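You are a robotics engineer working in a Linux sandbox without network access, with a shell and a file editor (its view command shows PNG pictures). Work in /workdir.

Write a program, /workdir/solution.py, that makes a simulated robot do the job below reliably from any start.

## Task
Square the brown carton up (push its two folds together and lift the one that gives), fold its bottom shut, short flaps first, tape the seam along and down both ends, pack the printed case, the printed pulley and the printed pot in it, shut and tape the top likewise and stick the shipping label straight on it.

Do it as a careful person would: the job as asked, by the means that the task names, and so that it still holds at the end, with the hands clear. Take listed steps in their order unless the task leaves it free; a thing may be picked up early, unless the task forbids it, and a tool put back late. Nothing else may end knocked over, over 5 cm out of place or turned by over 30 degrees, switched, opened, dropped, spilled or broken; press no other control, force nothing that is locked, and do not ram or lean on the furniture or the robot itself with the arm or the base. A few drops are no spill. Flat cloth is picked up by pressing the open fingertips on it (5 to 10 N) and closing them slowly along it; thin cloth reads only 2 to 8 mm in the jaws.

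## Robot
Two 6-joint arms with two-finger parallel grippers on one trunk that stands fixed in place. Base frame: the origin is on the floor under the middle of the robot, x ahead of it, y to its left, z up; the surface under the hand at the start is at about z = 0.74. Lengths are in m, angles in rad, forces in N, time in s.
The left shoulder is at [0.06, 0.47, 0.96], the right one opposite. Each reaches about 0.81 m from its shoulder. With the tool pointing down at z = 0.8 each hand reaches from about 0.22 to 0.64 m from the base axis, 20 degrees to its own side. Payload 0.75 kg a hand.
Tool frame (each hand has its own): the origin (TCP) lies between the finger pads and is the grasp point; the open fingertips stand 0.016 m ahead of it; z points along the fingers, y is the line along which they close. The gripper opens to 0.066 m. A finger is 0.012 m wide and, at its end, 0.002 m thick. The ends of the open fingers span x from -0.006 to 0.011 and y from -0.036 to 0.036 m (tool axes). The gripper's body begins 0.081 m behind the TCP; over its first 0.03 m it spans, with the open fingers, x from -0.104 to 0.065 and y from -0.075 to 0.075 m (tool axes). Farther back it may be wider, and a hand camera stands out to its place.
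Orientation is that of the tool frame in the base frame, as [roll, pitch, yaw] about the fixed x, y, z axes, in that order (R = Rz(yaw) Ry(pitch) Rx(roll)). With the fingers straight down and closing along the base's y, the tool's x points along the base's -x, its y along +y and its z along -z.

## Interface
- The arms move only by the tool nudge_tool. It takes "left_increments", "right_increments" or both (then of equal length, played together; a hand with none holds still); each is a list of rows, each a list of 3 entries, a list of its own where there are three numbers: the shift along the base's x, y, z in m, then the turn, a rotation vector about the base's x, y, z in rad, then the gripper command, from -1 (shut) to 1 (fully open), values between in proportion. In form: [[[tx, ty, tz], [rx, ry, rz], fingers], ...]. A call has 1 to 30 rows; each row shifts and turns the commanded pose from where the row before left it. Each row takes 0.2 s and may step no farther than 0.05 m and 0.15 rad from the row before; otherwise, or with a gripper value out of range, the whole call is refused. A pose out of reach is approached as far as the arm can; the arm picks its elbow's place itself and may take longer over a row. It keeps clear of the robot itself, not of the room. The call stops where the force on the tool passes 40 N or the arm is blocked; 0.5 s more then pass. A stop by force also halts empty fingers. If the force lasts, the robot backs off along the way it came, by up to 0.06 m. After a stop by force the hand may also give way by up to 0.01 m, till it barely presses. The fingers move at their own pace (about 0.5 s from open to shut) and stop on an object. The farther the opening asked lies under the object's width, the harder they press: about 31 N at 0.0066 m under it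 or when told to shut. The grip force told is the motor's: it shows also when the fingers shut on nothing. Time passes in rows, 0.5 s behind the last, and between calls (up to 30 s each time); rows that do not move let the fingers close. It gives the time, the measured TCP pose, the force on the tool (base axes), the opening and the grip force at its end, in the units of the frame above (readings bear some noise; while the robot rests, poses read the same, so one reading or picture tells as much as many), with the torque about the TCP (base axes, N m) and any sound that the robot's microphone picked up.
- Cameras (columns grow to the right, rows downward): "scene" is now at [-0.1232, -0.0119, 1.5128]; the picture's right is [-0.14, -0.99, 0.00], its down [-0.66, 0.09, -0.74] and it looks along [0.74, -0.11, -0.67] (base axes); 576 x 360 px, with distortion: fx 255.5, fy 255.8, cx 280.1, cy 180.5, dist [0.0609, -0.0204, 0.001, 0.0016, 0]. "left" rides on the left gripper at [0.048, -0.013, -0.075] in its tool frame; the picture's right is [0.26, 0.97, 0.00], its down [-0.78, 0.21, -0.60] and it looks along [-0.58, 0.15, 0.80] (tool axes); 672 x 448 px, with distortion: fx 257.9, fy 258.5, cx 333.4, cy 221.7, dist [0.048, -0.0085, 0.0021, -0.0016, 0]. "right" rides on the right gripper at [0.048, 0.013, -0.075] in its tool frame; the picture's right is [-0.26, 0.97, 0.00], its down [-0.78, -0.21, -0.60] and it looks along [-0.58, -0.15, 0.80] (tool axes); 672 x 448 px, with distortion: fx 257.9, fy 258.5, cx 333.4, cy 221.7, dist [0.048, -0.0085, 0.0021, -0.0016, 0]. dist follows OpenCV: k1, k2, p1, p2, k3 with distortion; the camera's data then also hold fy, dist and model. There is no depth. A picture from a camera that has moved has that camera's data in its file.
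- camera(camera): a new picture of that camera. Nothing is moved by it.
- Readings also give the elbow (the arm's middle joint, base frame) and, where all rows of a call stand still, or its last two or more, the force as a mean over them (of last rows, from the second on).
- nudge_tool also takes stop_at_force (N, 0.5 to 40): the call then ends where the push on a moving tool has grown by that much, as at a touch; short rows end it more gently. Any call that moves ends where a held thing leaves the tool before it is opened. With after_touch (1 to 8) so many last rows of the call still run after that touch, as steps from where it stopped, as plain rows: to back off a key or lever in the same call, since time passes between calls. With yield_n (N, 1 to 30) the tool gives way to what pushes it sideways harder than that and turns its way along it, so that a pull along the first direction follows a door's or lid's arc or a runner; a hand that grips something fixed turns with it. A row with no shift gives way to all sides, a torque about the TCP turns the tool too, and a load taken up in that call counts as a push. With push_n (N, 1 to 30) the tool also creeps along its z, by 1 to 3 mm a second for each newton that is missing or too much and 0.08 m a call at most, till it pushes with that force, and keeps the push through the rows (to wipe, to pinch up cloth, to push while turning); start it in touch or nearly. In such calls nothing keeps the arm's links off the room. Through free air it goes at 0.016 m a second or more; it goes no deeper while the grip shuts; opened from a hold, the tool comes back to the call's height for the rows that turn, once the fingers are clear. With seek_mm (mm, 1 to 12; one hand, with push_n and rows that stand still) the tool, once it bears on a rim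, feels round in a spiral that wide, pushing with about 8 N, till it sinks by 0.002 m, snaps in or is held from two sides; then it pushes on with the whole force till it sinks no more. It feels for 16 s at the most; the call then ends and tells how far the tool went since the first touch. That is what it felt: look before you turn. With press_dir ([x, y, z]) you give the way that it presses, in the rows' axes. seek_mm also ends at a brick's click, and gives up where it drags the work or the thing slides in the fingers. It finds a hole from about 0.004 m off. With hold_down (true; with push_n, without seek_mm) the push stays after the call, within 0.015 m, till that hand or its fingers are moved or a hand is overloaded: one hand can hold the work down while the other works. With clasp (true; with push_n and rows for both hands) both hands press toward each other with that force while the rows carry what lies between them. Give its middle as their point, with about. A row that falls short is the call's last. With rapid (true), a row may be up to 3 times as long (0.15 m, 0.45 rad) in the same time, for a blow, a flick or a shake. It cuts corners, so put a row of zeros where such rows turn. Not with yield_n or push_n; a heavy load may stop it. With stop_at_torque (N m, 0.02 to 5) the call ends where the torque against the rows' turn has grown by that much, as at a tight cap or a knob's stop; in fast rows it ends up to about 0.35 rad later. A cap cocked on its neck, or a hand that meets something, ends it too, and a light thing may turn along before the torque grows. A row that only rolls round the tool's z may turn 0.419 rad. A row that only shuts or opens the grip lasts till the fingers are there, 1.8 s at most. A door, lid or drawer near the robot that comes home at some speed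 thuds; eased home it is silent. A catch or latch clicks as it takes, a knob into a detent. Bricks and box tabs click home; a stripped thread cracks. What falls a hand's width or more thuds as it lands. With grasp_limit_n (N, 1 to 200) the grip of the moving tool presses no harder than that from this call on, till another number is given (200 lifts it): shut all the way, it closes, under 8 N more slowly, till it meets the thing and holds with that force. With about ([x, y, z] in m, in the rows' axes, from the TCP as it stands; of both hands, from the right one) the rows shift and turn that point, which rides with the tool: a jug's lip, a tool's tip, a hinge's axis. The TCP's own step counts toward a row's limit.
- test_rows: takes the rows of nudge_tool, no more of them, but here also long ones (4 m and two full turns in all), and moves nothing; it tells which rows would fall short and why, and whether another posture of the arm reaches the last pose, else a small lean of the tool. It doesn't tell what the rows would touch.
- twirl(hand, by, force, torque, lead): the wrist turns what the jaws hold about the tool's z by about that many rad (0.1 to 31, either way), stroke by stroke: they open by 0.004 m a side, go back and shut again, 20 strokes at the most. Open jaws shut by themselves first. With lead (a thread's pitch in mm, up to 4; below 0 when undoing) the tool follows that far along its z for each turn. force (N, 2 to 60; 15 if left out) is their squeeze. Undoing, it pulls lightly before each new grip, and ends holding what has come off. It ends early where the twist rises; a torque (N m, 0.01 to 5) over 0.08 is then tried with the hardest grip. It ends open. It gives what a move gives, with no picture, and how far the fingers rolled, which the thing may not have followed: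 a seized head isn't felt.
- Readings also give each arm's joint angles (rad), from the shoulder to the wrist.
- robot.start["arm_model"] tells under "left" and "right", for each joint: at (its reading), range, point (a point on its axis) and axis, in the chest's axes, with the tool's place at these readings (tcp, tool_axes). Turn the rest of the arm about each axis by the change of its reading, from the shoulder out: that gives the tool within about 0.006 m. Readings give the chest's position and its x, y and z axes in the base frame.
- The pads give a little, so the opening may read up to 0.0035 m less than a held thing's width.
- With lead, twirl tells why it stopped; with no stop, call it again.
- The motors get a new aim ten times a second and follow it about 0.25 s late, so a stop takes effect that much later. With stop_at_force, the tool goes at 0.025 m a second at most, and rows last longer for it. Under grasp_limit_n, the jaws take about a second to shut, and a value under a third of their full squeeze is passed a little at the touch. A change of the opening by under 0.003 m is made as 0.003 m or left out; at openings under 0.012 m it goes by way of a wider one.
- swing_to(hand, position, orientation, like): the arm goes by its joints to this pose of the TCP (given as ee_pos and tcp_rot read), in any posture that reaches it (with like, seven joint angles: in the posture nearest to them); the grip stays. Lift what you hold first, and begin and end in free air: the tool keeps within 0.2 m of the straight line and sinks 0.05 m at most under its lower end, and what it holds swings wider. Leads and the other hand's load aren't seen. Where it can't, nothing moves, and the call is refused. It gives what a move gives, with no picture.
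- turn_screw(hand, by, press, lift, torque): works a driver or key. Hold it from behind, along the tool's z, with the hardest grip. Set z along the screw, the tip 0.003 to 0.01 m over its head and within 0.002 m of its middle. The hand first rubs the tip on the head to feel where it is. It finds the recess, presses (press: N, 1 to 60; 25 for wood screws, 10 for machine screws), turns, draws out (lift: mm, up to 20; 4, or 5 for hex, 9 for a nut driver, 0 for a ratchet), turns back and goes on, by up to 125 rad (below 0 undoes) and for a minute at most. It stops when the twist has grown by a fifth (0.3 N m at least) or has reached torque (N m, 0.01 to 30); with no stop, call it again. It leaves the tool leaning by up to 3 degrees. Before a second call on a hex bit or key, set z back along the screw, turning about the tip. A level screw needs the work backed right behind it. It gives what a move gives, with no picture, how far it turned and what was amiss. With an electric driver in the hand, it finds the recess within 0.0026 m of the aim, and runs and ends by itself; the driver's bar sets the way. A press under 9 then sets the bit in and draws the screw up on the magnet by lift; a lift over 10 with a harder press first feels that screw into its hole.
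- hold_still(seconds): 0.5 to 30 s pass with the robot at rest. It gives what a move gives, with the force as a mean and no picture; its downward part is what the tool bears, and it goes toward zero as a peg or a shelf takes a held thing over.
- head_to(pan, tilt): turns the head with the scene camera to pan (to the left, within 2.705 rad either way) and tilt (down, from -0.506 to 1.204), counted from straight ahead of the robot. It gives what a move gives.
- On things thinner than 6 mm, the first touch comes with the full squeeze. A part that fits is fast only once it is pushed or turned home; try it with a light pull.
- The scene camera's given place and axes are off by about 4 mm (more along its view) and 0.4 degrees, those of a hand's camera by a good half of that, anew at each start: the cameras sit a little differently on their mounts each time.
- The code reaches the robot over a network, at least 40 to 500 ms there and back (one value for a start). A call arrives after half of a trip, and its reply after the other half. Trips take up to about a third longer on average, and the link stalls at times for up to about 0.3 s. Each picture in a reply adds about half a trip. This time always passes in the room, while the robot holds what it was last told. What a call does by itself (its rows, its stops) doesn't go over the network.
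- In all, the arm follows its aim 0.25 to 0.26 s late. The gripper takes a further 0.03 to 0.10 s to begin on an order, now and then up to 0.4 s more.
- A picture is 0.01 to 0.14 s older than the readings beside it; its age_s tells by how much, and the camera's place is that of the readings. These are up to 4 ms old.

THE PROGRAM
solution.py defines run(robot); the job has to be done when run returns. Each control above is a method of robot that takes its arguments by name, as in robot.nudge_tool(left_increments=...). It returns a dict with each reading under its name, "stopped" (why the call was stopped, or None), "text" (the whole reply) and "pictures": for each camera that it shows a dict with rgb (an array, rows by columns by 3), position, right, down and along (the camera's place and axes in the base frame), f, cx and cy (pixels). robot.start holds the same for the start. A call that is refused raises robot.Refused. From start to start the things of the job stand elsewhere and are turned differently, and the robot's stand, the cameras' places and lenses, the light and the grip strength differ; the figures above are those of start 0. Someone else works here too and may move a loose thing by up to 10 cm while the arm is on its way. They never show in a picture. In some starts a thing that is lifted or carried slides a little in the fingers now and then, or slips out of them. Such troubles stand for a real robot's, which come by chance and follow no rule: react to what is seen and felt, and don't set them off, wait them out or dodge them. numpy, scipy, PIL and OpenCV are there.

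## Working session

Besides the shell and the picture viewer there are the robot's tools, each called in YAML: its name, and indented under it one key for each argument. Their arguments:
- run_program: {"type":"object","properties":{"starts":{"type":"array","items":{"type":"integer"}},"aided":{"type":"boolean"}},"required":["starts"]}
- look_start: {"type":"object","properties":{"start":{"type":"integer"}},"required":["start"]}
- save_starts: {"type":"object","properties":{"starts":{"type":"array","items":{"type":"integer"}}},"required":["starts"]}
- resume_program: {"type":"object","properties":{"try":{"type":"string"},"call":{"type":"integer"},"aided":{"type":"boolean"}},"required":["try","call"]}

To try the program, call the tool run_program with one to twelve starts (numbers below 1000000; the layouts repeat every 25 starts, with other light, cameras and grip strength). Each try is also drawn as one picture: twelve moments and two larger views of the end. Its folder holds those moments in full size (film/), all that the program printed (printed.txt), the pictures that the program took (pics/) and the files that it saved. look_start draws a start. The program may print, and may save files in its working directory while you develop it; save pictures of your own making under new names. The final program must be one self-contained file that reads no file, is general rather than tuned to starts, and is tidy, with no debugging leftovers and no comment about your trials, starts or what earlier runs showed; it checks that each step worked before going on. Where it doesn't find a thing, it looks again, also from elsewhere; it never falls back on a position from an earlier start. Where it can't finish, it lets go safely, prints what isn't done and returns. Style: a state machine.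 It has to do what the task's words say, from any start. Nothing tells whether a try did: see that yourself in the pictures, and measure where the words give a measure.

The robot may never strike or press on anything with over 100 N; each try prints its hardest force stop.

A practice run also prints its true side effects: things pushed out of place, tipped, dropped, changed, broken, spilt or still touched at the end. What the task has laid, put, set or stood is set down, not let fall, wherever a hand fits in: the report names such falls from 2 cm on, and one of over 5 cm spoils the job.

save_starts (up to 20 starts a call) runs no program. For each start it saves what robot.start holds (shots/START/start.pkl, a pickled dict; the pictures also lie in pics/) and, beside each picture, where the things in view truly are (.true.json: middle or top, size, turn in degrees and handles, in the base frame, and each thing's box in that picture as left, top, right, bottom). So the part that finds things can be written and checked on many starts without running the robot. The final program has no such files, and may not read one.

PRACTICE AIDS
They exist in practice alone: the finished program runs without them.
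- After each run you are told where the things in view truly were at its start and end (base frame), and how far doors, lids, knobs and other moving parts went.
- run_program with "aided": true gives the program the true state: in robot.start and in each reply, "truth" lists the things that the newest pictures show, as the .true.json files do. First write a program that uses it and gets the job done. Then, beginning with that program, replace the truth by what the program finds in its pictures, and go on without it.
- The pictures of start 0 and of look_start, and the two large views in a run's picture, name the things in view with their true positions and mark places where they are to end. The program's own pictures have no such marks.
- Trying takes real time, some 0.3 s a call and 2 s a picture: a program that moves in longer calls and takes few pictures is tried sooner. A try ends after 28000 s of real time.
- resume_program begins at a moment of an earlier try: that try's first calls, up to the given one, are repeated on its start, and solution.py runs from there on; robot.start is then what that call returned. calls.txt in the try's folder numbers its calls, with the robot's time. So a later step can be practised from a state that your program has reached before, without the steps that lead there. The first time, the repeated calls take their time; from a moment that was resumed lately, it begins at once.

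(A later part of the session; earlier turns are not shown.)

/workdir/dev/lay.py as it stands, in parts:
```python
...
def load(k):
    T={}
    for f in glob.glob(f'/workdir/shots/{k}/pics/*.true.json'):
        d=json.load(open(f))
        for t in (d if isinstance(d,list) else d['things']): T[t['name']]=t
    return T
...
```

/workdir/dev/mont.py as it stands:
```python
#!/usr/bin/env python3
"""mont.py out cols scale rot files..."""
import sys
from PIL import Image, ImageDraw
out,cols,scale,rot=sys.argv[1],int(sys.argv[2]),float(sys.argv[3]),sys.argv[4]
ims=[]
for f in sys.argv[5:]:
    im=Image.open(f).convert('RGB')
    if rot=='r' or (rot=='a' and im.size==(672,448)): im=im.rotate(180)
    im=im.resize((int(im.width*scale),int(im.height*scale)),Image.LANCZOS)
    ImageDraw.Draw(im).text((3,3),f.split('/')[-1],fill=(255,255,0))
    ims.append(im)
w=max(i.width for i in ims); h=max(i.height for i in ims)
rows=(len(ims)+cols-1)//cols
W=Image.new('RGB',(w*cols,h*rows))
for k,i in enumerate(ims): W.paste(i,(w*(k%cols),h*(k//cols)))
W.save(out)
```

```bash
cd /workdir; python3 - <<'E'
import json,pickle,numpy as np
T=json.load(open('shots/0/pics/000_scene.true.json')) if __import__('os').path.exists('shots/0/pics/000_scene.true.json') else None
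print(type(T))
for t in (T if isinstance(T,list) else T.get('things',T)):
    if 'flap' not in t['name'] and 'wall' not in t['name']: print(t)
L=pickle.load(open('dev/L.pkl','rb'))
for k in range(25):
    T=L[k]['T']; o=[]
    for n in ('case','pulley','pot'):
        t=T['printed '+n]; d=np.array(t['centre'][:2])-(0.06,0.47); b=np.degrees(np.arctan2(d[1],d[0]))
        o.append('%s %.2f'%(n,np.hypot(*d))+(' ax%4.0f'%((t['yaw']-b+90)%180-90) if n=='case' else ''))
    print(k,*o,end=' | ' if k%2==0 else '\n')
E
ls runs/060_start1/*_l.png | head -3; python3 dev/mont.py /tmp/m.png 2 1 4 runs/060_start1/005_l.png runs/060_start1/008_l.png runs/060_start1/017_l.png runs/060_start1/006_r.png
```

```text
<class 'dict'>
{'name': 'brown carton', 'centre': [0.429, -0.052, 0.742], 'size': [0.22, 0.101, 0.004], 'yaw': -85.0, 'tilt': 0, 'foot_top_z': [0.74, 0.743]}
{'name': 'printed case', 'centre': [0.451, 0.305, 0.763], 'size': [0.081, 0.053, 0.028], 'yaw': -118.0, 'tilt': 0, 'foot_top_z': [0.749, 0.777], 'box': [148, 231, 179, 253]}
{'name': 'brown carton inside', 'top': [0.385, -0.055, 0.818], 'size': [0.208, 0.138], 'yaw': -85.0}
{'name': 'printed pulley', 'centre': [0.53, 0.253, 0.764], 'size': [0.052, 0.052, 0.03], 'yaw': -124.0, 'tilt': 0, 'foot_top_z': [0.749, 0.779], 'box': [175, 215, 191, 230]}
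{'name': 'printed pot', 'centre': [0.609, 0.201, 0.769], 'size': [0.054, 0.053, 0.04], 'yaw': -124.0, 'tilt': 0, 'foot_top_z': [0.749, 0.789], 'box': [192, 197, 206, 211]}
{'name': 'shipping label', 'centre': [0.61, -0.303, 0.815], 'size': [0.076, 0.114, 0.0], 'yaw': -103.0, 'tilt': 0, 'foot_top_z': [0.814, 0.816], 'box': [316, 184, 326, 193]}
{'name': 'parts board', 'centre': [0.53, 0.253, 0.744], 'size': [0.13, 0.3, 0.009], 'yaw': -124.0, 'tilt': 0, 'foot_top_z': [0.74, 0.749], 'box': [138, 195, 223, 266]}
0 case 0.42 ax  85 pulley 0.52 pot 0.61 | 1 case 0.49 ax  36 pulley 0.54 pot 0.60
2 case 0.49 ax  87 pulley 0.58 pot 0.68 | 3 case 0.50 ax  73 pulley 0.41 pot 0.33
4 case 0.51 ax -46 pulley 0.58 pot 0.67 | 5 case 0.50 ax -41 pulley 0.44 pot 0.39
6 case 0.32 ax -90 pulley 0.41 pot 0.50 | 7 case 0.56 ax   6 pulley 0.57 pot 0.60
8 case 0.47 ax -12 pulley 0.51 pot 0.56 | 9 case 0.42 ax  19 pulley 0.41 pot 0.42
10 case 0.50 ax  45 pulley 0.44 pot 0.41 | 11 case 0.41 ax -38 pulley 0.48 pot 0.55
12 case 0.43 ax -20 pulley 0.48 pot 0.54 | 13 case 0.35 ax -62 pulley 0.44 pot 0.53
14 case 0.49 ax -21 pulley 0.45 pot 0.44 | 15 case 0.68 ax  89 pulley 0.59 pot 0.49
16 case 0.47 ax -90 pulley 0.38 pot 0.28 | 17 case 0.39 ax  42 pulley 0.46 pot 0.53
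18 case 0.41 ax -34 pulley 0.48 pot 0.55 | 19 case 0.43 ax  71 pulley 0.52 pot 0.61
20 case 0.39 ax  -1 pulley 0.41 pot 0.45 | 21 case 0.54 ax -77 pulley 0.45 pot 0.36
22 case 0.34 ax  51 pulley 0.42 pot 0.50 | 23 case 0.59 ax  16 pulley 0.58 pot 0.59
24 case 0.53 ax -12 pulley 0.51 pot 0.50 | runs/060_start1/005_l.png
runs/060_start1/008_l.png
runs/060_start1/011_l.png
```

View /tmp/m.png

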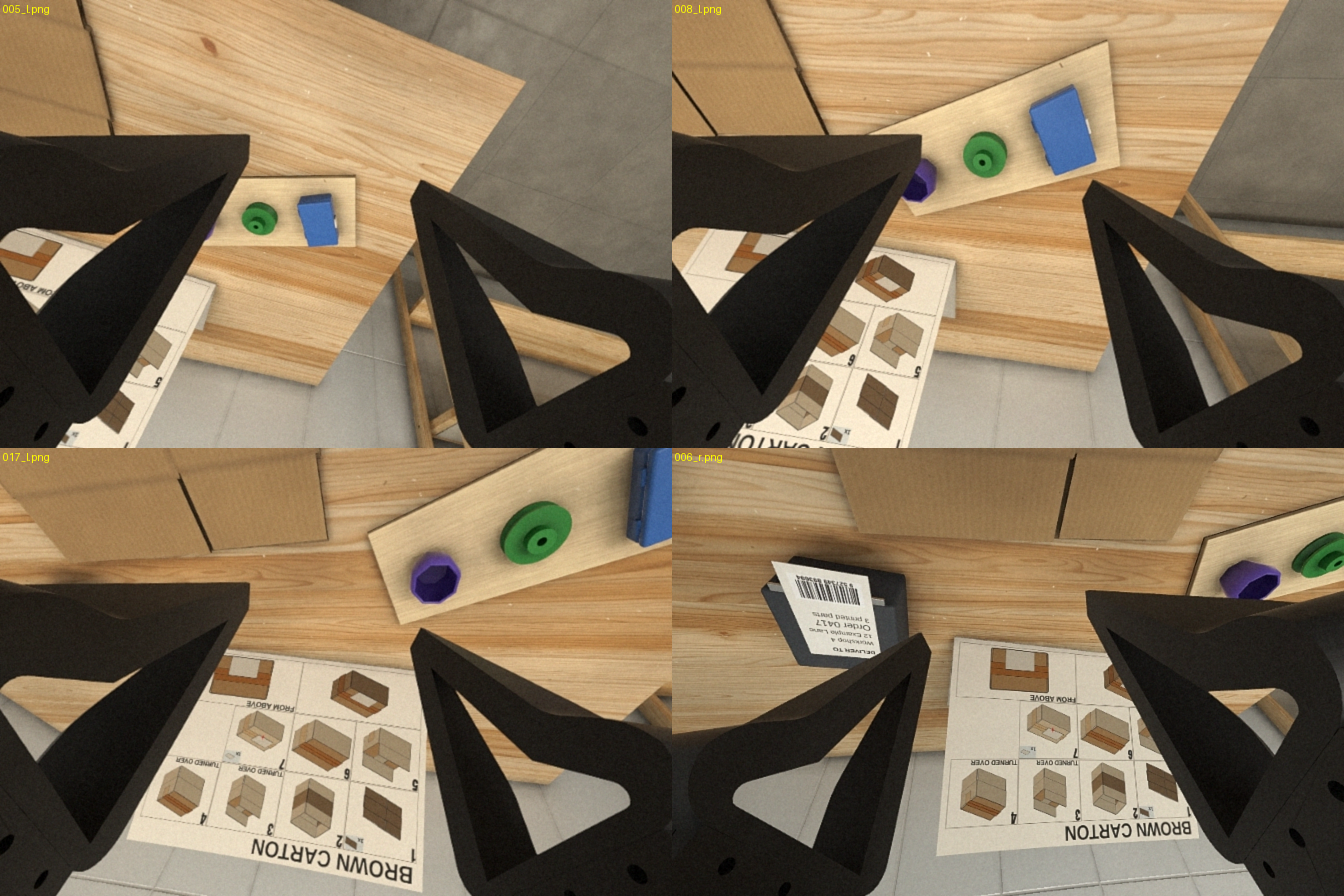

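```bash
cd /workdir; ls; wc -l src/* dev/*.py; cat dev/build.sh; cat src/a_base.py src/b_arm.py
```

```text
__pycache__
dev
pics
runs
shots
solution.py
src
start0
    88 src/a_base.py
   306 src/b_arm.py
   137 src/c_view.py
   154 src/d_carton.py
   121 src/e_things.py
    41 src/f_room.py
   173 src/g_paths.py
   390 src/h_job.py
    16 dev/an1.py
    12 dev/an2.py
    67 dev/an3.py
    13 dev/an4.py
    18 dev/an5.py
    34 dev/an6.py
    31 dev/an7.py
    16 dev/an8.py
    12 dev/crop.py
    44 dev/dry.py
    43 dev/geo.py
   118 dev/hooks.py
    34 dev/kin.py
    26 dev/lay.py
    10 dev/lib0.py
    17 dev/mont.py
    50 dev/off.py
   194 dev/st.py
     5 dev/vcat.py
    21 dev/vis0.py
   179 dev/xlib.py
  2370 total
#!/bin/bash
cd /workdir; cat src/*.py dev/hooks.py "$@" > solution.py; python3 -m py_compile solution.py
"""Squares up a flat carton, tapes its bottom, packs three parts, tapes its top and labels it."""
import itertools

import cv2
import numpy as np
from scipy import ndimage, optimize
from scipy.spatial.transform import Rotation

X, Y, Z = np.eye(3)
LEVEL = np.array([1.0, 1.0, 0.0])
HANDS = ("left", "right")
TABLE = 0.74
TIP = np.array([0.004, 0.0, 0.016])     # middle of the fingertips' ends, tool frame
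rad, deg, norm = np.radians, np.degrees, np.linalg.norm


class Failed(Exception):
    """A step did not have the result it should have."""


# ---------------------------------------------------------------- geometry

def vec(*values):
    return np.array(values, float)


def unit(v):
    return np.asarray(v, float) / norm(v)


def heading(angle):
    return vec(np.cos(angle), np.sin(angle), 0)


def bearing(v):
    return float(np.arctan2(v[1], v[0]))


def wrap(angle, period=2 * np.pi):
    return (angle + period / 2) % period - period / 2


def spin(rotvec):
    return cv2.Rodrigues(np.asarray(rotvec, float))[0]


def turn(axis, angle):
    return spin(unit(axis) * angle)


def rotvec(R):
    return Rotation.from_matrix(R).as_rotvec()


def axes(z, x):
    """Rotation with this z axis, and its x axis as near to x as can be."""
    z = unit(z)
    x = unit(x - z * (x @ z))
    return np.column_stack([x, np.cross(z, x), z])


def tilted(way, degrees):
    """Tool leaning from straight down toward a level direction, camera underneath."""
    a = rad(degrees)
    return axes(way * np.sin(a) - Z * np.cos(a), -way * np.cos(a) - Z * np.sin(a))


def tip_at(point, R, tip=TIP):
    """Tool pose that puts a point of the tool at a point of the room."""
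    return point - R @ tip, R


def shifted(pose, by):
    return pose[0] + by, pose[1]


def between(a, b, f):
    return a[0] + (b[0] - a[0]) * f, spin(rotvec(b[1] @ a[1].T) * f) @ a[1]


def about_y(a):
    c, s = np.cos(a), np.sin(a)
    return np.array([[c, 0, s], [0, 1, 0], [-s, 0, c]])


def about_z(a):
    c, s = np.cos(a), np.sin(a)
    return np.array([[c, -s, 0], [s, c, 0], [0, 0, 1]])


# ---------------------------------------------------------------- arms

class Arm:
    """Kinematics of one arm, and the allowance that its soft, sticky joints need.

    Joint angles are counted about +z, +y, +y, +z, +y, +z of the upright arm.
    """
    JOINTS = [0, 1, 3, 4, 5, 6]
    FRICTION = vec(0.0033, 0.017, 0.008, 0.0038, 0.0055, 0.004)     # rad that a joint trails
    SAG = vec(0, 0.045, 0.015, 0.05, 0.02, 0)                       # rad for each metre of lever
    GIVE = vec(0.008, 0.004, 0.0045, 0.024, 0.014, 0.06)            # rad for each N m

    def __init__(self, name, model, chest):
        self.name = name
        mirror = np.sign(model["axis"][0][2])
        self.signs = vec(mirror, 1, 1, mirror, 1, mirror)
        self.limits = np.sort(np.array(model["range"])[self.JOINTS] * self.signs[:, None])
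        points = np.array(model["point"])[self.JOINTS] + chest
        self.shoulder = points[1]
        upper = points[2] - points[1]
        self.upper = norm(upper)
        self.crook = np.arctan2(norm(upper[:2]), upper[2]) - model["at"][1]
        self.fore = norm(points[4] - points[2])
        self.hand = norm(np.array(model["tcp"]) + chest - points[4])
        self.goal = self.q = self.sent = None       # wanted joints, reached joints, commanded pose
        self.way = np.zeros(6)                      # last direction of each joint
        self.trim = np.zeros(6)
        self.offset = np.zeros(6)                   # true joints less read joints
        self.mount = np.zeros(6)                    # shift and turn of the hand's camera
        self.load = 0.0, TIP                        # weight carried, and its place in the tool's axes
        self.push, self.point = np.zeros(3), TIP    # force to bring to bear, and where
        self.grip = 1.0

    def chain(self, q):
        """Tool pose, and the 6 x 6 Jacobian about the TCP."""
        base = about_z(q[0])
        elbow = self.shoulder + base @ about_y(q[1] + self.crook)[:, 2] * self.upper
        fore = base @ about_y(q[1] + q[2])
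        wrist = elbow + fore[:, 2] * self.fore
        rolled = fore @ about_z(q[3])
        R = rolled @ about_y(q[4]) @ about_z(q[5])
        p = wrist + R[:, 2] * self.hand
        lines = np.array([Z, base[:, 1], base[:, 1], fore[:, 2], rolled[:, 1], R[:, 2]])
        points = np.array([self.shoulder, self.shoulder, elbow, wrist, wrist, wrist])
        return (p, R), np.vstack([np.cross(lines, p - points).T, lines.T])

    def pose(self, q=None):
        return self.chain(self.goal if q is None else q)[0]

    def solve(self, pose, bend):
        """Joints for a pose with the wrist bent to this side, or None if it is out of reach."""
        p, R = pose
        d = p - R[:, 2] * self.hand - self.shoulder
        cos = (d @ d - self.upper ** 2 - self.fore ** 2) / (2 * self.upper * self.fore)
        if abs(cos) >= 1:
            return None
        e = np.arccos(cos)
        q0 = np.arctan2(d[1], d[0])
        lift = np.arctan2(np.hypot(d[0], d[1]), d[2])
        lift -= np.arctan2(self.fore * np.sin(e), self.upper + self.fore * cos)
        M = (about_z(q0) @ about_y(lift + e)).T @ R
        return vec(q0, lift - self.crook, e + self.crook,
                   np.arctan2(bend * M[1, 2], bend * M[0, 2]),
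                   bend * np.arccos(np.clip(M[2, 2], -1, 1)),
                   np.arctan2(bend * M[2, 1], -bend * M[2, 0]))

    def follow(self, poses, q):
        """Joints along a dense path that begins at q, or None."""
        path = []
        for pose in poses:
            new = self.solve(pose, np.sign(q[4]))
            if new is None:
                return None
            q = q + wrap(new - q)
            path.append(q)

    def margin(self, path):
        """Least distance (rad) of joints from their limits, a straight elbow and a straight wrist."""
        if path is None:
            return -1.0
        path = np.atleast_2d(path)
        return min((path - self.limits[:, 0]).min(), (self.limits[:, 1] - path).min(),
                   path[:, 2].min() - self.crook - 0.3, np.abs(path[:, 4]).min() - 0.1)

    def camera(self, view, offset, mount):
        """Where the hand's camera was for a picture, given the errors of the joints and its mount."""
        (p0, R0), (p, R) = self.pose(view.joints), self.pose(view.joints + offset)
        return (p + R @ (R0.T @ (view.given[0] - p0) + mount[:3]),
                R @ spin(mount[3:]) @ R0.T @ view.given[1])

    def command(self, q, last):
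        """The pose to command so that the arm, coming from `last`, gets to q."""
        self.way = np.clip(self.way + (q - last) / 0.003, -1, 1)
        (_, R), J = self.chain(q)
        torque = sum(np.r_[force, np.cross(R @ point, force)] @ J
                     for force, point in ((self.load[0] * Z, self.load[1]), (self.push, self.point)))
        q = q + self.FRICTION * self.way + self.SAG * J[2] + self.GIVE * torque + self.trim
        return self.pose(np.clip(q - self.offset, self.limits[:, 0] + 0.005, self.limits[:, 1] - 0.005))


def densify(poses, step=0.03, angle=0.12):
    dense = [poses[0]]
    for a, b in zip(poses, poses[1:]):
        n = int(max(norm(b[0] - a[0]) / step, norm(rotvec(b[1] @ a[1].T)) / angle)) + 1
        dense += [between(a, b, (i + 1) / n) for i in range(n)]
    return dense


class Body:
    """Moves the two arms and keeps the newest readings."""

    def __init__(self, robot):
        self.robot = robot
        chest = np.array(robot.start["chest position"], float)
        self.arms = {h: Arm(h, robot.start["arm_model"][h], chest) for h in HANDS}
        self.heard = []
        self.gains = {}                             # colour balance of each camera
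        self.head = None                            # corrected pose of the head's camera
        self.take(robot.start)
        for arm in self.arms.values():
            arm.goal, arm.sent = arm.q, arm.pose(arm.q)

    def take(self, reply):
        self.reply = {k: v for k, v in reply.items() if k != "pictures"}
        for h, arm in self.arms.items():
            arm.q = np.array(reply[h + "_joint angles"])[Arm.JOINTS] * arm.signs + arm.offset
        for line in reply["text"].splitlines():
            if line.startswith("heard:"):
                self.heard += [word.strip() for word in line[6:].split(",")]

    def where(self, hand):
        return self.arms[hand].pose(self.arms[hand].q)

    def goal(self, hand):
        return self.arms[hand].pose()

    def lag(self, hand):
        """How far the fingertips stand off the place they were sent to."""
        (p, R), (p0, R0) = self.where(hand), self.goal(hand)
        return p + R @ TIP - p0 - R0 @ TIP

    def width(self, hand):
        return self.reply[hand + "_gripper_width"]

    def force(self, hand):
        return np.array(self.reply[hand + "_ft_force"])

    def play(self, paths, grip=None, push=None, **options):
        """Runs joint paths, one row each 0.2 s. A shorter path waits at its end.

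        Meanwhile the hands' pushes change evenly to those given.
        """
        for h, value in (grip or {}).items():
            self.arms[h].grip = value
            paths.setdefault(h, [self.arms[h].goal])
        for h in push or {}:
            paths.setdefault(h, [self.arms[h].goal] * 4)
        count = max(len(path) for path in paths.values())
        rows = {h: [] for h in paths}
        for i in range(count):
            steps = {}
            for h, path in paths.items():
                arm = self.arms[h]
                q = path[min(i, len(path) - 1)]
                arm.push = arm.push + ((push or {}).get(h, arm.push) - arm.push) / (count - i)
                aim = arm.command(q, arm.goal)
                steps[h] = aim[0] - arm.sent[0], rotvec(aim[1] @ arm.sent[1].T)
                arm.goal, arm.sent = q, aim
            n = int(max(max(norm(d) / 0.049, norm(a) / 0.148) for d, a in steps.values())) + 1
            for h, (d, a) in steps.items():
                rows[h] += [[(d / n).tolist(), (a / n).tolist(), float(self.arms[h].grip)]] * n
        for i in range(0, len(rows[h]), 30):
            self.take(self.robot.nudge_tool(
                **{h + "_increments": r[i:i + 30] for h, r in rows.items()}, **options))
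            if self.reply["stopped"] or "out of reach" in self.reply["text"]:
                for h in paths:
                    arm = self.arms[h]
                    arm.goal, arm.sent = arm.q, arm.pose(arm.q - arm.offset)
                    arm.way, arm.push = np.zeros(6), np.zeros(3)
                raise Failed("an arm was stopped: %s" % (self.reply["stopped"] or "out of reach"))

    def move(self, left=None, right=None, step=0.03, angle=0.11, grip=None, **options):
        """Straight lines through poses; the hands reach their nth poses together."""
        ways = {h: [w] if isinstance(w, tuple) else list(w)
                for h, w in zip(HANDS, (left, right)) if w is not None}
        last = {h: self.goal(h) for h in ways}
        dense = {h: [] for h in ways}
        for k in range(max(map(len, ways.values()), default=0)):
            aim = {h: w[min(k, len(w) - 1)] for h, w in ways.items()}
            n = int(max(max(norm(aim[h][0] - last[h][0]) / step,
                            norm(rotvec(aim[h][1] @ last[h][1].T)) / angle) for h in ways)) + 1
            for h in ways:
                dense[h] += [between(last[h], aim[h], (i + 1) / n) for i in range(n)]
            last = aim
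        paths = {h: self.arms[h].follow(dense[h], self.arms[h].goal) for h in ways}
        for h, path in paths.items():
            if self.arms[h].margin(path) < -0.05:
                raise Failed("the %s arm cannot follow its path" % h)
        self.play(paths, grip, **options)

    def shift(self, hand, by, **options):
        self.move(**{hand: shifted(self.goal(hand), by)}, **options)

    def grip(self, **values):
        self.play({}, values)

    def press(self, **forces):
        self.play({}, push=forces)

    def settle(self, *hands, tolerance=0.002):
        """In free air: learns what the arms still lack, and makes it up."""
        for attempt in range(3):
            off = [h for h in hands if norm(self.lag(h)) > tolerance]
            if not off:
                return
            for h in off:
                arm = self.arms[h]
                error = arm.goal - arm.q
                wrong = np.abs(error) > 0.002
                # a joint that merely ran on at the end of a quick move tells nothing
                arm.trim = np.clip(arm.trim + 0.8 * error * wrong * ((error * arm.way > 0) | (attempt > 0)),
                                   -0.08, 0.08)
                arm.way = np.where(wrong, np.sign(error), arm.way)
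            self.play({h: [self.arms[h].goal] for h in off})

    def touch(self, *hands, way=-Z, step=0.0025, most=0.025):
        """Steps on until the hands bear on something."""
        free = {h: self.lag(h) @ way for h in hands}
        for _ in range(int(most / step)):
            before = {h: self.lag(h) @ way for h in free}
            self.move(**{h: shifted(self.goal(h), step * way) for h in free})
            now = {h: self.lag(h) @ way for h in free}
            free = {h: max(free[h], now[h]) for h in free
                    if before[h] - now[h] < 0.6 * step or min(free[h], 0) - now[h] < 0.003}
            if not free:
                return
        raise Failed("nothing was felt where something should be")

    def swing(self, hand, q):
        """By the robot's own planner; the only way to bend the wrist to its other side."""
        arm = self.arms[hand]
        p, R = arm.pose(q - arm.offset)
        way = np.sign(q - arm.q)
        self.take(self.robot.swing_to(
            hand=hand, position=p.tolist(), orientation=Rotation.from_matrix(R).as_euler("xyz").tolist(),
            like=np.insert(q * arm.signs, 2, 0).tolist()))
        arm.goal, arm.sent, arm.way = q, (p, R), way
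        if np.abs(arm.q - q).max() > 0.3:
            raise Failed("the %s arm did not reach its posture" % hand)

    def best_posture(self, hand, poses):
        """The joints at the first pose from which the whole path can be followed best, with their margin."""
        arm = self.arms[hand]
        dense, best = densify(poses, 0.06, 0.25), (-np.inf, -1.0, None)
        for bend in (1, -1):
            q = arm.solve(dense[0], bend)
            margin = arm.margin(None if q is None else arm.follow(dense, q))
            if margin > -0.05:
                best = max(best, (min(margin, 0.2) + 0.1 * (bend * arm.goal[4] > 0), margin, q), key=lambda b: b[0])
        return best[1:]

    def posture(self, hand, poses):
        q = self.best_posture(hand, poses)[1]
        if q is None:
            raise Failed("the %s arm cannot reach there" % hand)
        return q

    def route(self, hand, q):
        """Joint path to q: the fingertips go straight while the wrist joints turn evenly."""
        arm = self.arms[hand]
        q0, p0, p1 = arm.goal, arm.pose()[0], arm.pose(q)[0]
        n = int(max(np.abs(q - q0)[3:].sum() / 0.2, np.abs(q - q0).max() / 0.11, norm(p1 - p0) / 0.04)) + 2
        path = []
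        for f in np.arange(1, n + 1) / n:
            now = q0 + (q - q0) * f
            for _ in range(4):
                (p, _), J = arm.chain(now)
                J = J[:3, :3]
                now[:3] += J.T @ np.linalg.solve(J @ J.T + 1e-3 * np.eye(3), p0 + (p1 - p0) * f - p)
                now[2] = max(now[2], min(q0[2], q[2], 0.7))
            path.append(now)
        return path

    def go(self, grip=None, **targets):
        """Through free air to joint postures, or to the beginning of paths."""
        paths = {}
        for h, target in targets.items():
            q = target if isinstance(target, np.ndarray) else self.posture(
                h, [target] if isinstance(target, tuple) else target)
            if q[4] * self.arms[h].goal[4] < 0:
                self.swing(h, q)
            paths[h] = self.route(h, q)
        self.play(paths, grip)

    def picture(self, camera):
        view = View(self.robot.camera(camera=camera)["pictures"][camera], self.gains.get(camera, 1.0))
        if camera in HANDS:
            arm = self.arms[camera]
            view.joints = arm.q - arm.offset
            view.p, view.R = arm.camera(view, arm.offset, arm.mount)
        elif self.head is not None:
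            view.p, view.R = self.head
        return view
```

```bash
cd /workdir; cat src/g_paths.py src/f_room.py
```

```text
# ---------------------------------------------------------------- paths of the hands

def side(hand):
    return 1 if hand == "left" else -1


def from_shoulder(hand, point):
    return unit((point - vec(0.06, 0.47 * side(hand), 0)) * LEVEL)


def looking(place, target, roll):
    """Tool pose that puts the hand's camera at a place, with a point in the free part of its picture."""
    R = axes(target - place, -heading(roll)) @ about_y(rad(16))
    return place - R @ vec(0.048, 0, -0.075), R


def drag_paths(stops, height):
    """Shut fingertips on the flat carton, as it goes through these places."""
    paths = {}
    for h in HANDS:
        points = [c.foot - 0.09 * side(h) * c.u + height * Z for c in stops]
        paths[h] = [tip_at(p, tilted(from_shoulder(h, p), np.clip(250 * (norm(
            (p - vec(0.06, 0.47 * side(h), 0)) * LEVEL) - 0.47), 12, 45))) for p in points]
    return paths


def opened(carton, slide, shear=90):
    """The lying carton at a stage of its opening. It slides to the right, which makes room on its left."""
    along = [slide * np.interp(s, (20, 80), (0, 1)) + 0.075 * np.cos(rad(s)) for s in (carton.shear, shear)]
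    return carton.but(place=carton.centre + (along[1] - along[0]) * carton.u, shear=shear)


def fold_poses(carton, slide, shear, gap=0.0, lift=0.0):
    """Open fingers at the two folds of the opening carton, so far off them and over them.

    The flat carton gives only if it is pushed at the height of its creases. Later the right fingers'
    sides bear on their fold from above, so that they can go on alone once the walls stand upright.
    """
    u, a = carton.u, rad(shear)
    left_fold = opened(carton, slide, shear).foot - (0.11 + 0.075 * np.cos(a)) * u
    right_fold = left_fold + (0.22 + 0.15 * np.cos(a) + 0.002 * np.sin(a)) * u + (0.0027 + 0.153 * np.sin(a)) * Z
    lean = np.interp(shear, (45, 85), (20, 44))
    depth = np.interp(shear, (25, 45, 85), (0, 0.008, 0.014))
    return {"left": tip_at(left_fold - gap * u + (lift + 0.01 * np.sin(rad(lean))) * Z,
                           tilted(u, lean), vec(-0.001, 0, 0.016)),
            "right": tip_at(right_fold + gap * u + lift * Z, tilted(-u, np.interp(shear, (20, 45, 85), (24, 5, -12))),
                            vec(-0.001 - 0.21 * depth, 0, 0.016 - depth))}


def opening(carton, slide):
    """The shapes that the carton takes, and the paths of the hands, until it can be stood up."""
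    shears = [carton.shear] + [s for s in (20, 45, 65, 85, 110, 135) if s > carton.shear]
    stages = [(carton.shear, 0.025, 0.09), (carton.shear, 0.025)] + [(s,) for s in shears]
    poses = [fold_poses(carton, slide, *stage) for stage in stages]
    tube = opened(carton, slide)
    return ([opened(carton, slide, shear) for shear in shears],
            [("left", [pose["left"] for pose in poses[:-2]]), ("right", [pose["right"] for pose in poses]),
             ("left", stand_path(tube, tube)[:4])])


def stand_frames(tube, goal):
    """Middle and axes of the carton while it is lifted and turned bottom up."""
    frames = []
    for angle, height in ((0, 0.0785), (16, 0.135), (35, 0.18), (60, 0.18), (92, 0.16), (92, 0.12)):
        f = np.clip((angle - 16) / 74, 0, 1)
        frames.append((tube.foot + (goal.foot - tube.foot) * f + height * Z,
                       about_z(wrap(goal.yaw - tube.yaw) * f) @ turn(tube.u, -rad(angle)) @ tube.R))
    return frames


def stand_path(tube, goal):
    """The left hand takes the upper bottom flap of the lying carton, and stands the carton up by it."""
    a = rad(50)
    held = axes(vec(np.sin(a), np.cos(a), 0), vec(np.cos(a), -np.sin(a), 0))
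    grasp = vec(0.075 * np.cos(rad(tube.shear)), -0.098, 0.075 * np.sin(rad(tube.shear)) + 0.002)
    path = [tip_at(middle + R @ grasp, R @ held, vec(0.004, 0, 0.008)) for middle, R in stand_frames(tube, goal)]
    path[0] = tip_at(tube.centre + tube.R @ grasp, path[1][1], vec(0.004, 0, 0.008))
    back = -0.075 * tube.R @ held[:, 2]
    return [shifted(path[0], back + 0.08 * Z), shifted(path[0], back + 0.012 * Z)] + path


def short_flap_paths(carton):
    """The inner fingertip of each open hand bends a short flap in, until the hand straddles flap and wall."""
    hinge, paths = carton.centre + Carton.SHORT_HINGE * Z, {}
    for h in HANDS:
        out = -side(h) * carton.u
        R = axes(-Z - 0.21 * out + 0.24 * carton.n, carton.n)
        inner = vec(0.004, -0.034 * np.sign(R[:, 1] @ out), 0.016)
        paths[h] = [tip_at(hinge + (0.11 - inward) * out + height * Z, R, inner) for inward, height in (
            (-0.05, 0.12), (-0.03, 0.062), (0, 0.06), (0.026, 0.048), (0.04, 0.025), (0.042, 0), (0.035, -0.03))]
    return paths


def over_lid(carton, way, lean, *places):
    """Poses with the fingertips at places along the lid, across it and over it.

    The tool leans toward a direction that is counted from the carton's length.
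    """
    R = tilted(heading(carton.yaw + rad(way)), lean)
    return [tip_at(carton.lid + np.array(place) @ np.array([carton.u, carton.n, Z]), R) for place in places]


def long_flap_paths(carton):
    """The right hand backs the carton up while the left folds the far flap; then the right folds the near
    one, and the left takes over both with open fingers."""
    return [("right", over_lid(carton, 90, 38, (-0.02, -0.12, 0.11), (-0.02, -0.12, 0.026), (-0.02, -0.083, 0.026))),
            ("left", over_lid(carton, -18, 40, (-0.04, 0.125, 0.12), (-0.04, 0.125, 0.056), (-0.04, 0.048, 0.054),
                              (-0.04, 0.02, 0.042), (-0.04, 0.012, 0.026), (-0.04, 0.024, 0))),
            ("right", over_lid(carton, 90, 38, (-0.02, -0.115, 0.026), (0, -0.115, 0.06), (0, -0.058, 0.058),
                               (0, -0.032, 0.044), (0, -0.023, 0.026), (0, -0.03, 0),
                               (0, -0.03, 0.04), (0, -0.12, 0.1))),
            ("left", over_lid(carton, -18, 40, (-0.04, 0.038, 0.076))
             + over_lid(carton, 0, 35, (-0.08, 0.004, 0.076), (-0.08, 0.002, 0)))]


class Hold:
    """How the tape gun sits in the right hand: its nose sinks as it is lifted, and it may slide."""
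    GRASP = vec(-0.061, -0.016, -0.003)
    WEIGHT, GIVE = 4.5, 0.13                        # N, and rad for each N m about the roll's axis

    def __init__(self, pivot=35, slide=0.0):
        self.pivot, self.slide = pivot, slide
        self.R = about_y(-rad(pivot)) * (1, -1, -1)
        self.roller, self.middle = self.point(ROLLER), self.point(0.025 * X)

    def point(self, of_gun):
        return self.R @ (of_gun - self.GRASP + self.slide * X)

    def pose(self, carton, along, height, lean, force=np.zeros(3)):
        """The roller at a place on its way from the right end to the left, the handle leaning ahead.

        The pads give, so the hand turns farther than the gun when the roller presses.
        """
        G = axes(-carton.n, -Z * np.cos(rad(lean)) + carton.u * np.sin(rad(lean)))
        p, R = tip_at(carton.lid - along * carton.u + height * Z, G @ self.R.T, self.roller)
        torque = np.cross(R @ self.roller, force) + np.cross(R @ self.middle, self.WEIGHT * Z)
        return p, turn(carton.n, self.GIVE * torque @ carton.n) @ R


def gun_path(gun, roll=0, pivot=35):
    """From over the lying gun down to its handle, and up again while its nose stays on the table.

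    The wrist is near one end of its roll; `roll` tells which, if that is settled.
    """
    middle, yaw = gun
    grasp = middle + about_z(yaw) @ Hold.GRASP
    askew = wrap(yaw - bearing(from_shoulder("right", grasp)))
    roll = np.copysign(1, roll or askew)
    way = heading(yaw - askew + roll * max(roll * askew, rad(11)))
    R = axes(-Z, way)
    path = [(grasp + height * Z, R) for height in (0.13, 0.045, 0)]
    for angle in (12, 25, pivot, pivot + 10, pivot + 20):
        a = rad(angle)
        path.append((grasp + (0.214 * np.sin(a) + 0.026 * (np.cos(a) - 1)) * Z,
                     turn(np.cross(Z, way), rad(max(0, angle - pivot))) @ R))
    return path + [shifted(path[-1], 0.13 * Z)]


def swung(first, last, way):
    """From one pose to another by a turn round the vertical, to the left (1) or to the right (-1)."""
    angle = way * (way * (bearing(last[1][:, 1]) - bearing(first[1][:, 1])) % (2 * np.pi))
    poses = [between(first, (last[0], about_z(-angle) @ last[1]), f) for f in np.linspace(0, 1, 16)]
    return [(first[0] + (p - first[0]) * f, about_z(angle * f) @ R) for f, (p, R) in zip(np.linspace(0, 1, 16), poses)]


END = Carton.LENGTH / 2 + Carton.BOARD
# The roller's way: along the seam, height over the lid, lean of the gun, and the way it presses (0 ahead, 90 down).
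TAPE_WAY = ((-END - 0.012, -0.05, -2, 0), (-END - 0.012, -0.004, -2, 0), (-END - 0.008, 0.007, -2, 45),
            (-END + 0.004, 0.012, 0, 90), (-0.015, 0.012, 5, 90), (END - 0.02, 0.012, 42, 90),
            (END - 0.002, 0.012, 44, 90), (END + 0.008, 0.007, 44, 135), (END + 0.012, -0.004, 44, 180),
            (END + 0.012, -0.05, 44, 180))


# ---------------------------------------------------------------- room to move

def corners(xs, ys, zs):
    return np.array(list(itertools.product(xs, ys, zs)), float)


# Points on the open gripper, in the tool's axes: fingers, rail, camera, motor and wrist.
GRIPPER = np.vstack([corners([0.004], [-0.034, 0.034], [0.016]),
                     corners([-0.009, 0.02], [-0.045, 0.045], [-0.022]),
                     corners([-0.022, 0.022], [-0.075, 0, 0.075], [-0.081, -0.125]),
                     corners([0.065], [-0.025, 0.025], [-0.067, -0.09]),
                     corners([-0.104], [-0.024, 0.024], [-0.105, -0.14]),
                     corners([-0.035, 0.035], [-0.035, 0.035], [-0.17, -0.23])])


class Room:
    """The things to keep clear of, as upright boxes."""

    def __init__(self):
        self.boxes = {}
        self.front = 0.0            # x of the table's front edge
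        self.put("trunk", vec(-0.025, 0, 0), 0, (0.4, 1.2), 0.833)

    def put(self, name, middle, yaw, size, top):
        self.boxes[name] = vec(*middle[:2], 0), about_z(yaw), vec(size[0] / 2, size[1] / 2, top)

    def clearance(self, points, shifts=np.zeros(3), but=()):
        """Least distance of the points from the boxes (up to 5 cm), for each shift of the points."""
        least = np.full(shifts.shape[:-1], 0.05)
        for name, (middle, R, half) in self.boxes.items():
            low = points[points[:, 2] < half[2] + 0.05]
            if name not in but and len(low):
                out = np.abs((low - middle) @ R + (shifts @ R)[..., None, :]) - half
                least = np.minimum(least, np.maximum(np.maximum(out[..., 0], out[..., 1]), out[..., 2]).min(-1))
        return least


def gripper_points(poses):
    return np.vstack([p + GRIPPER @ R.T for p, R in poses])
```

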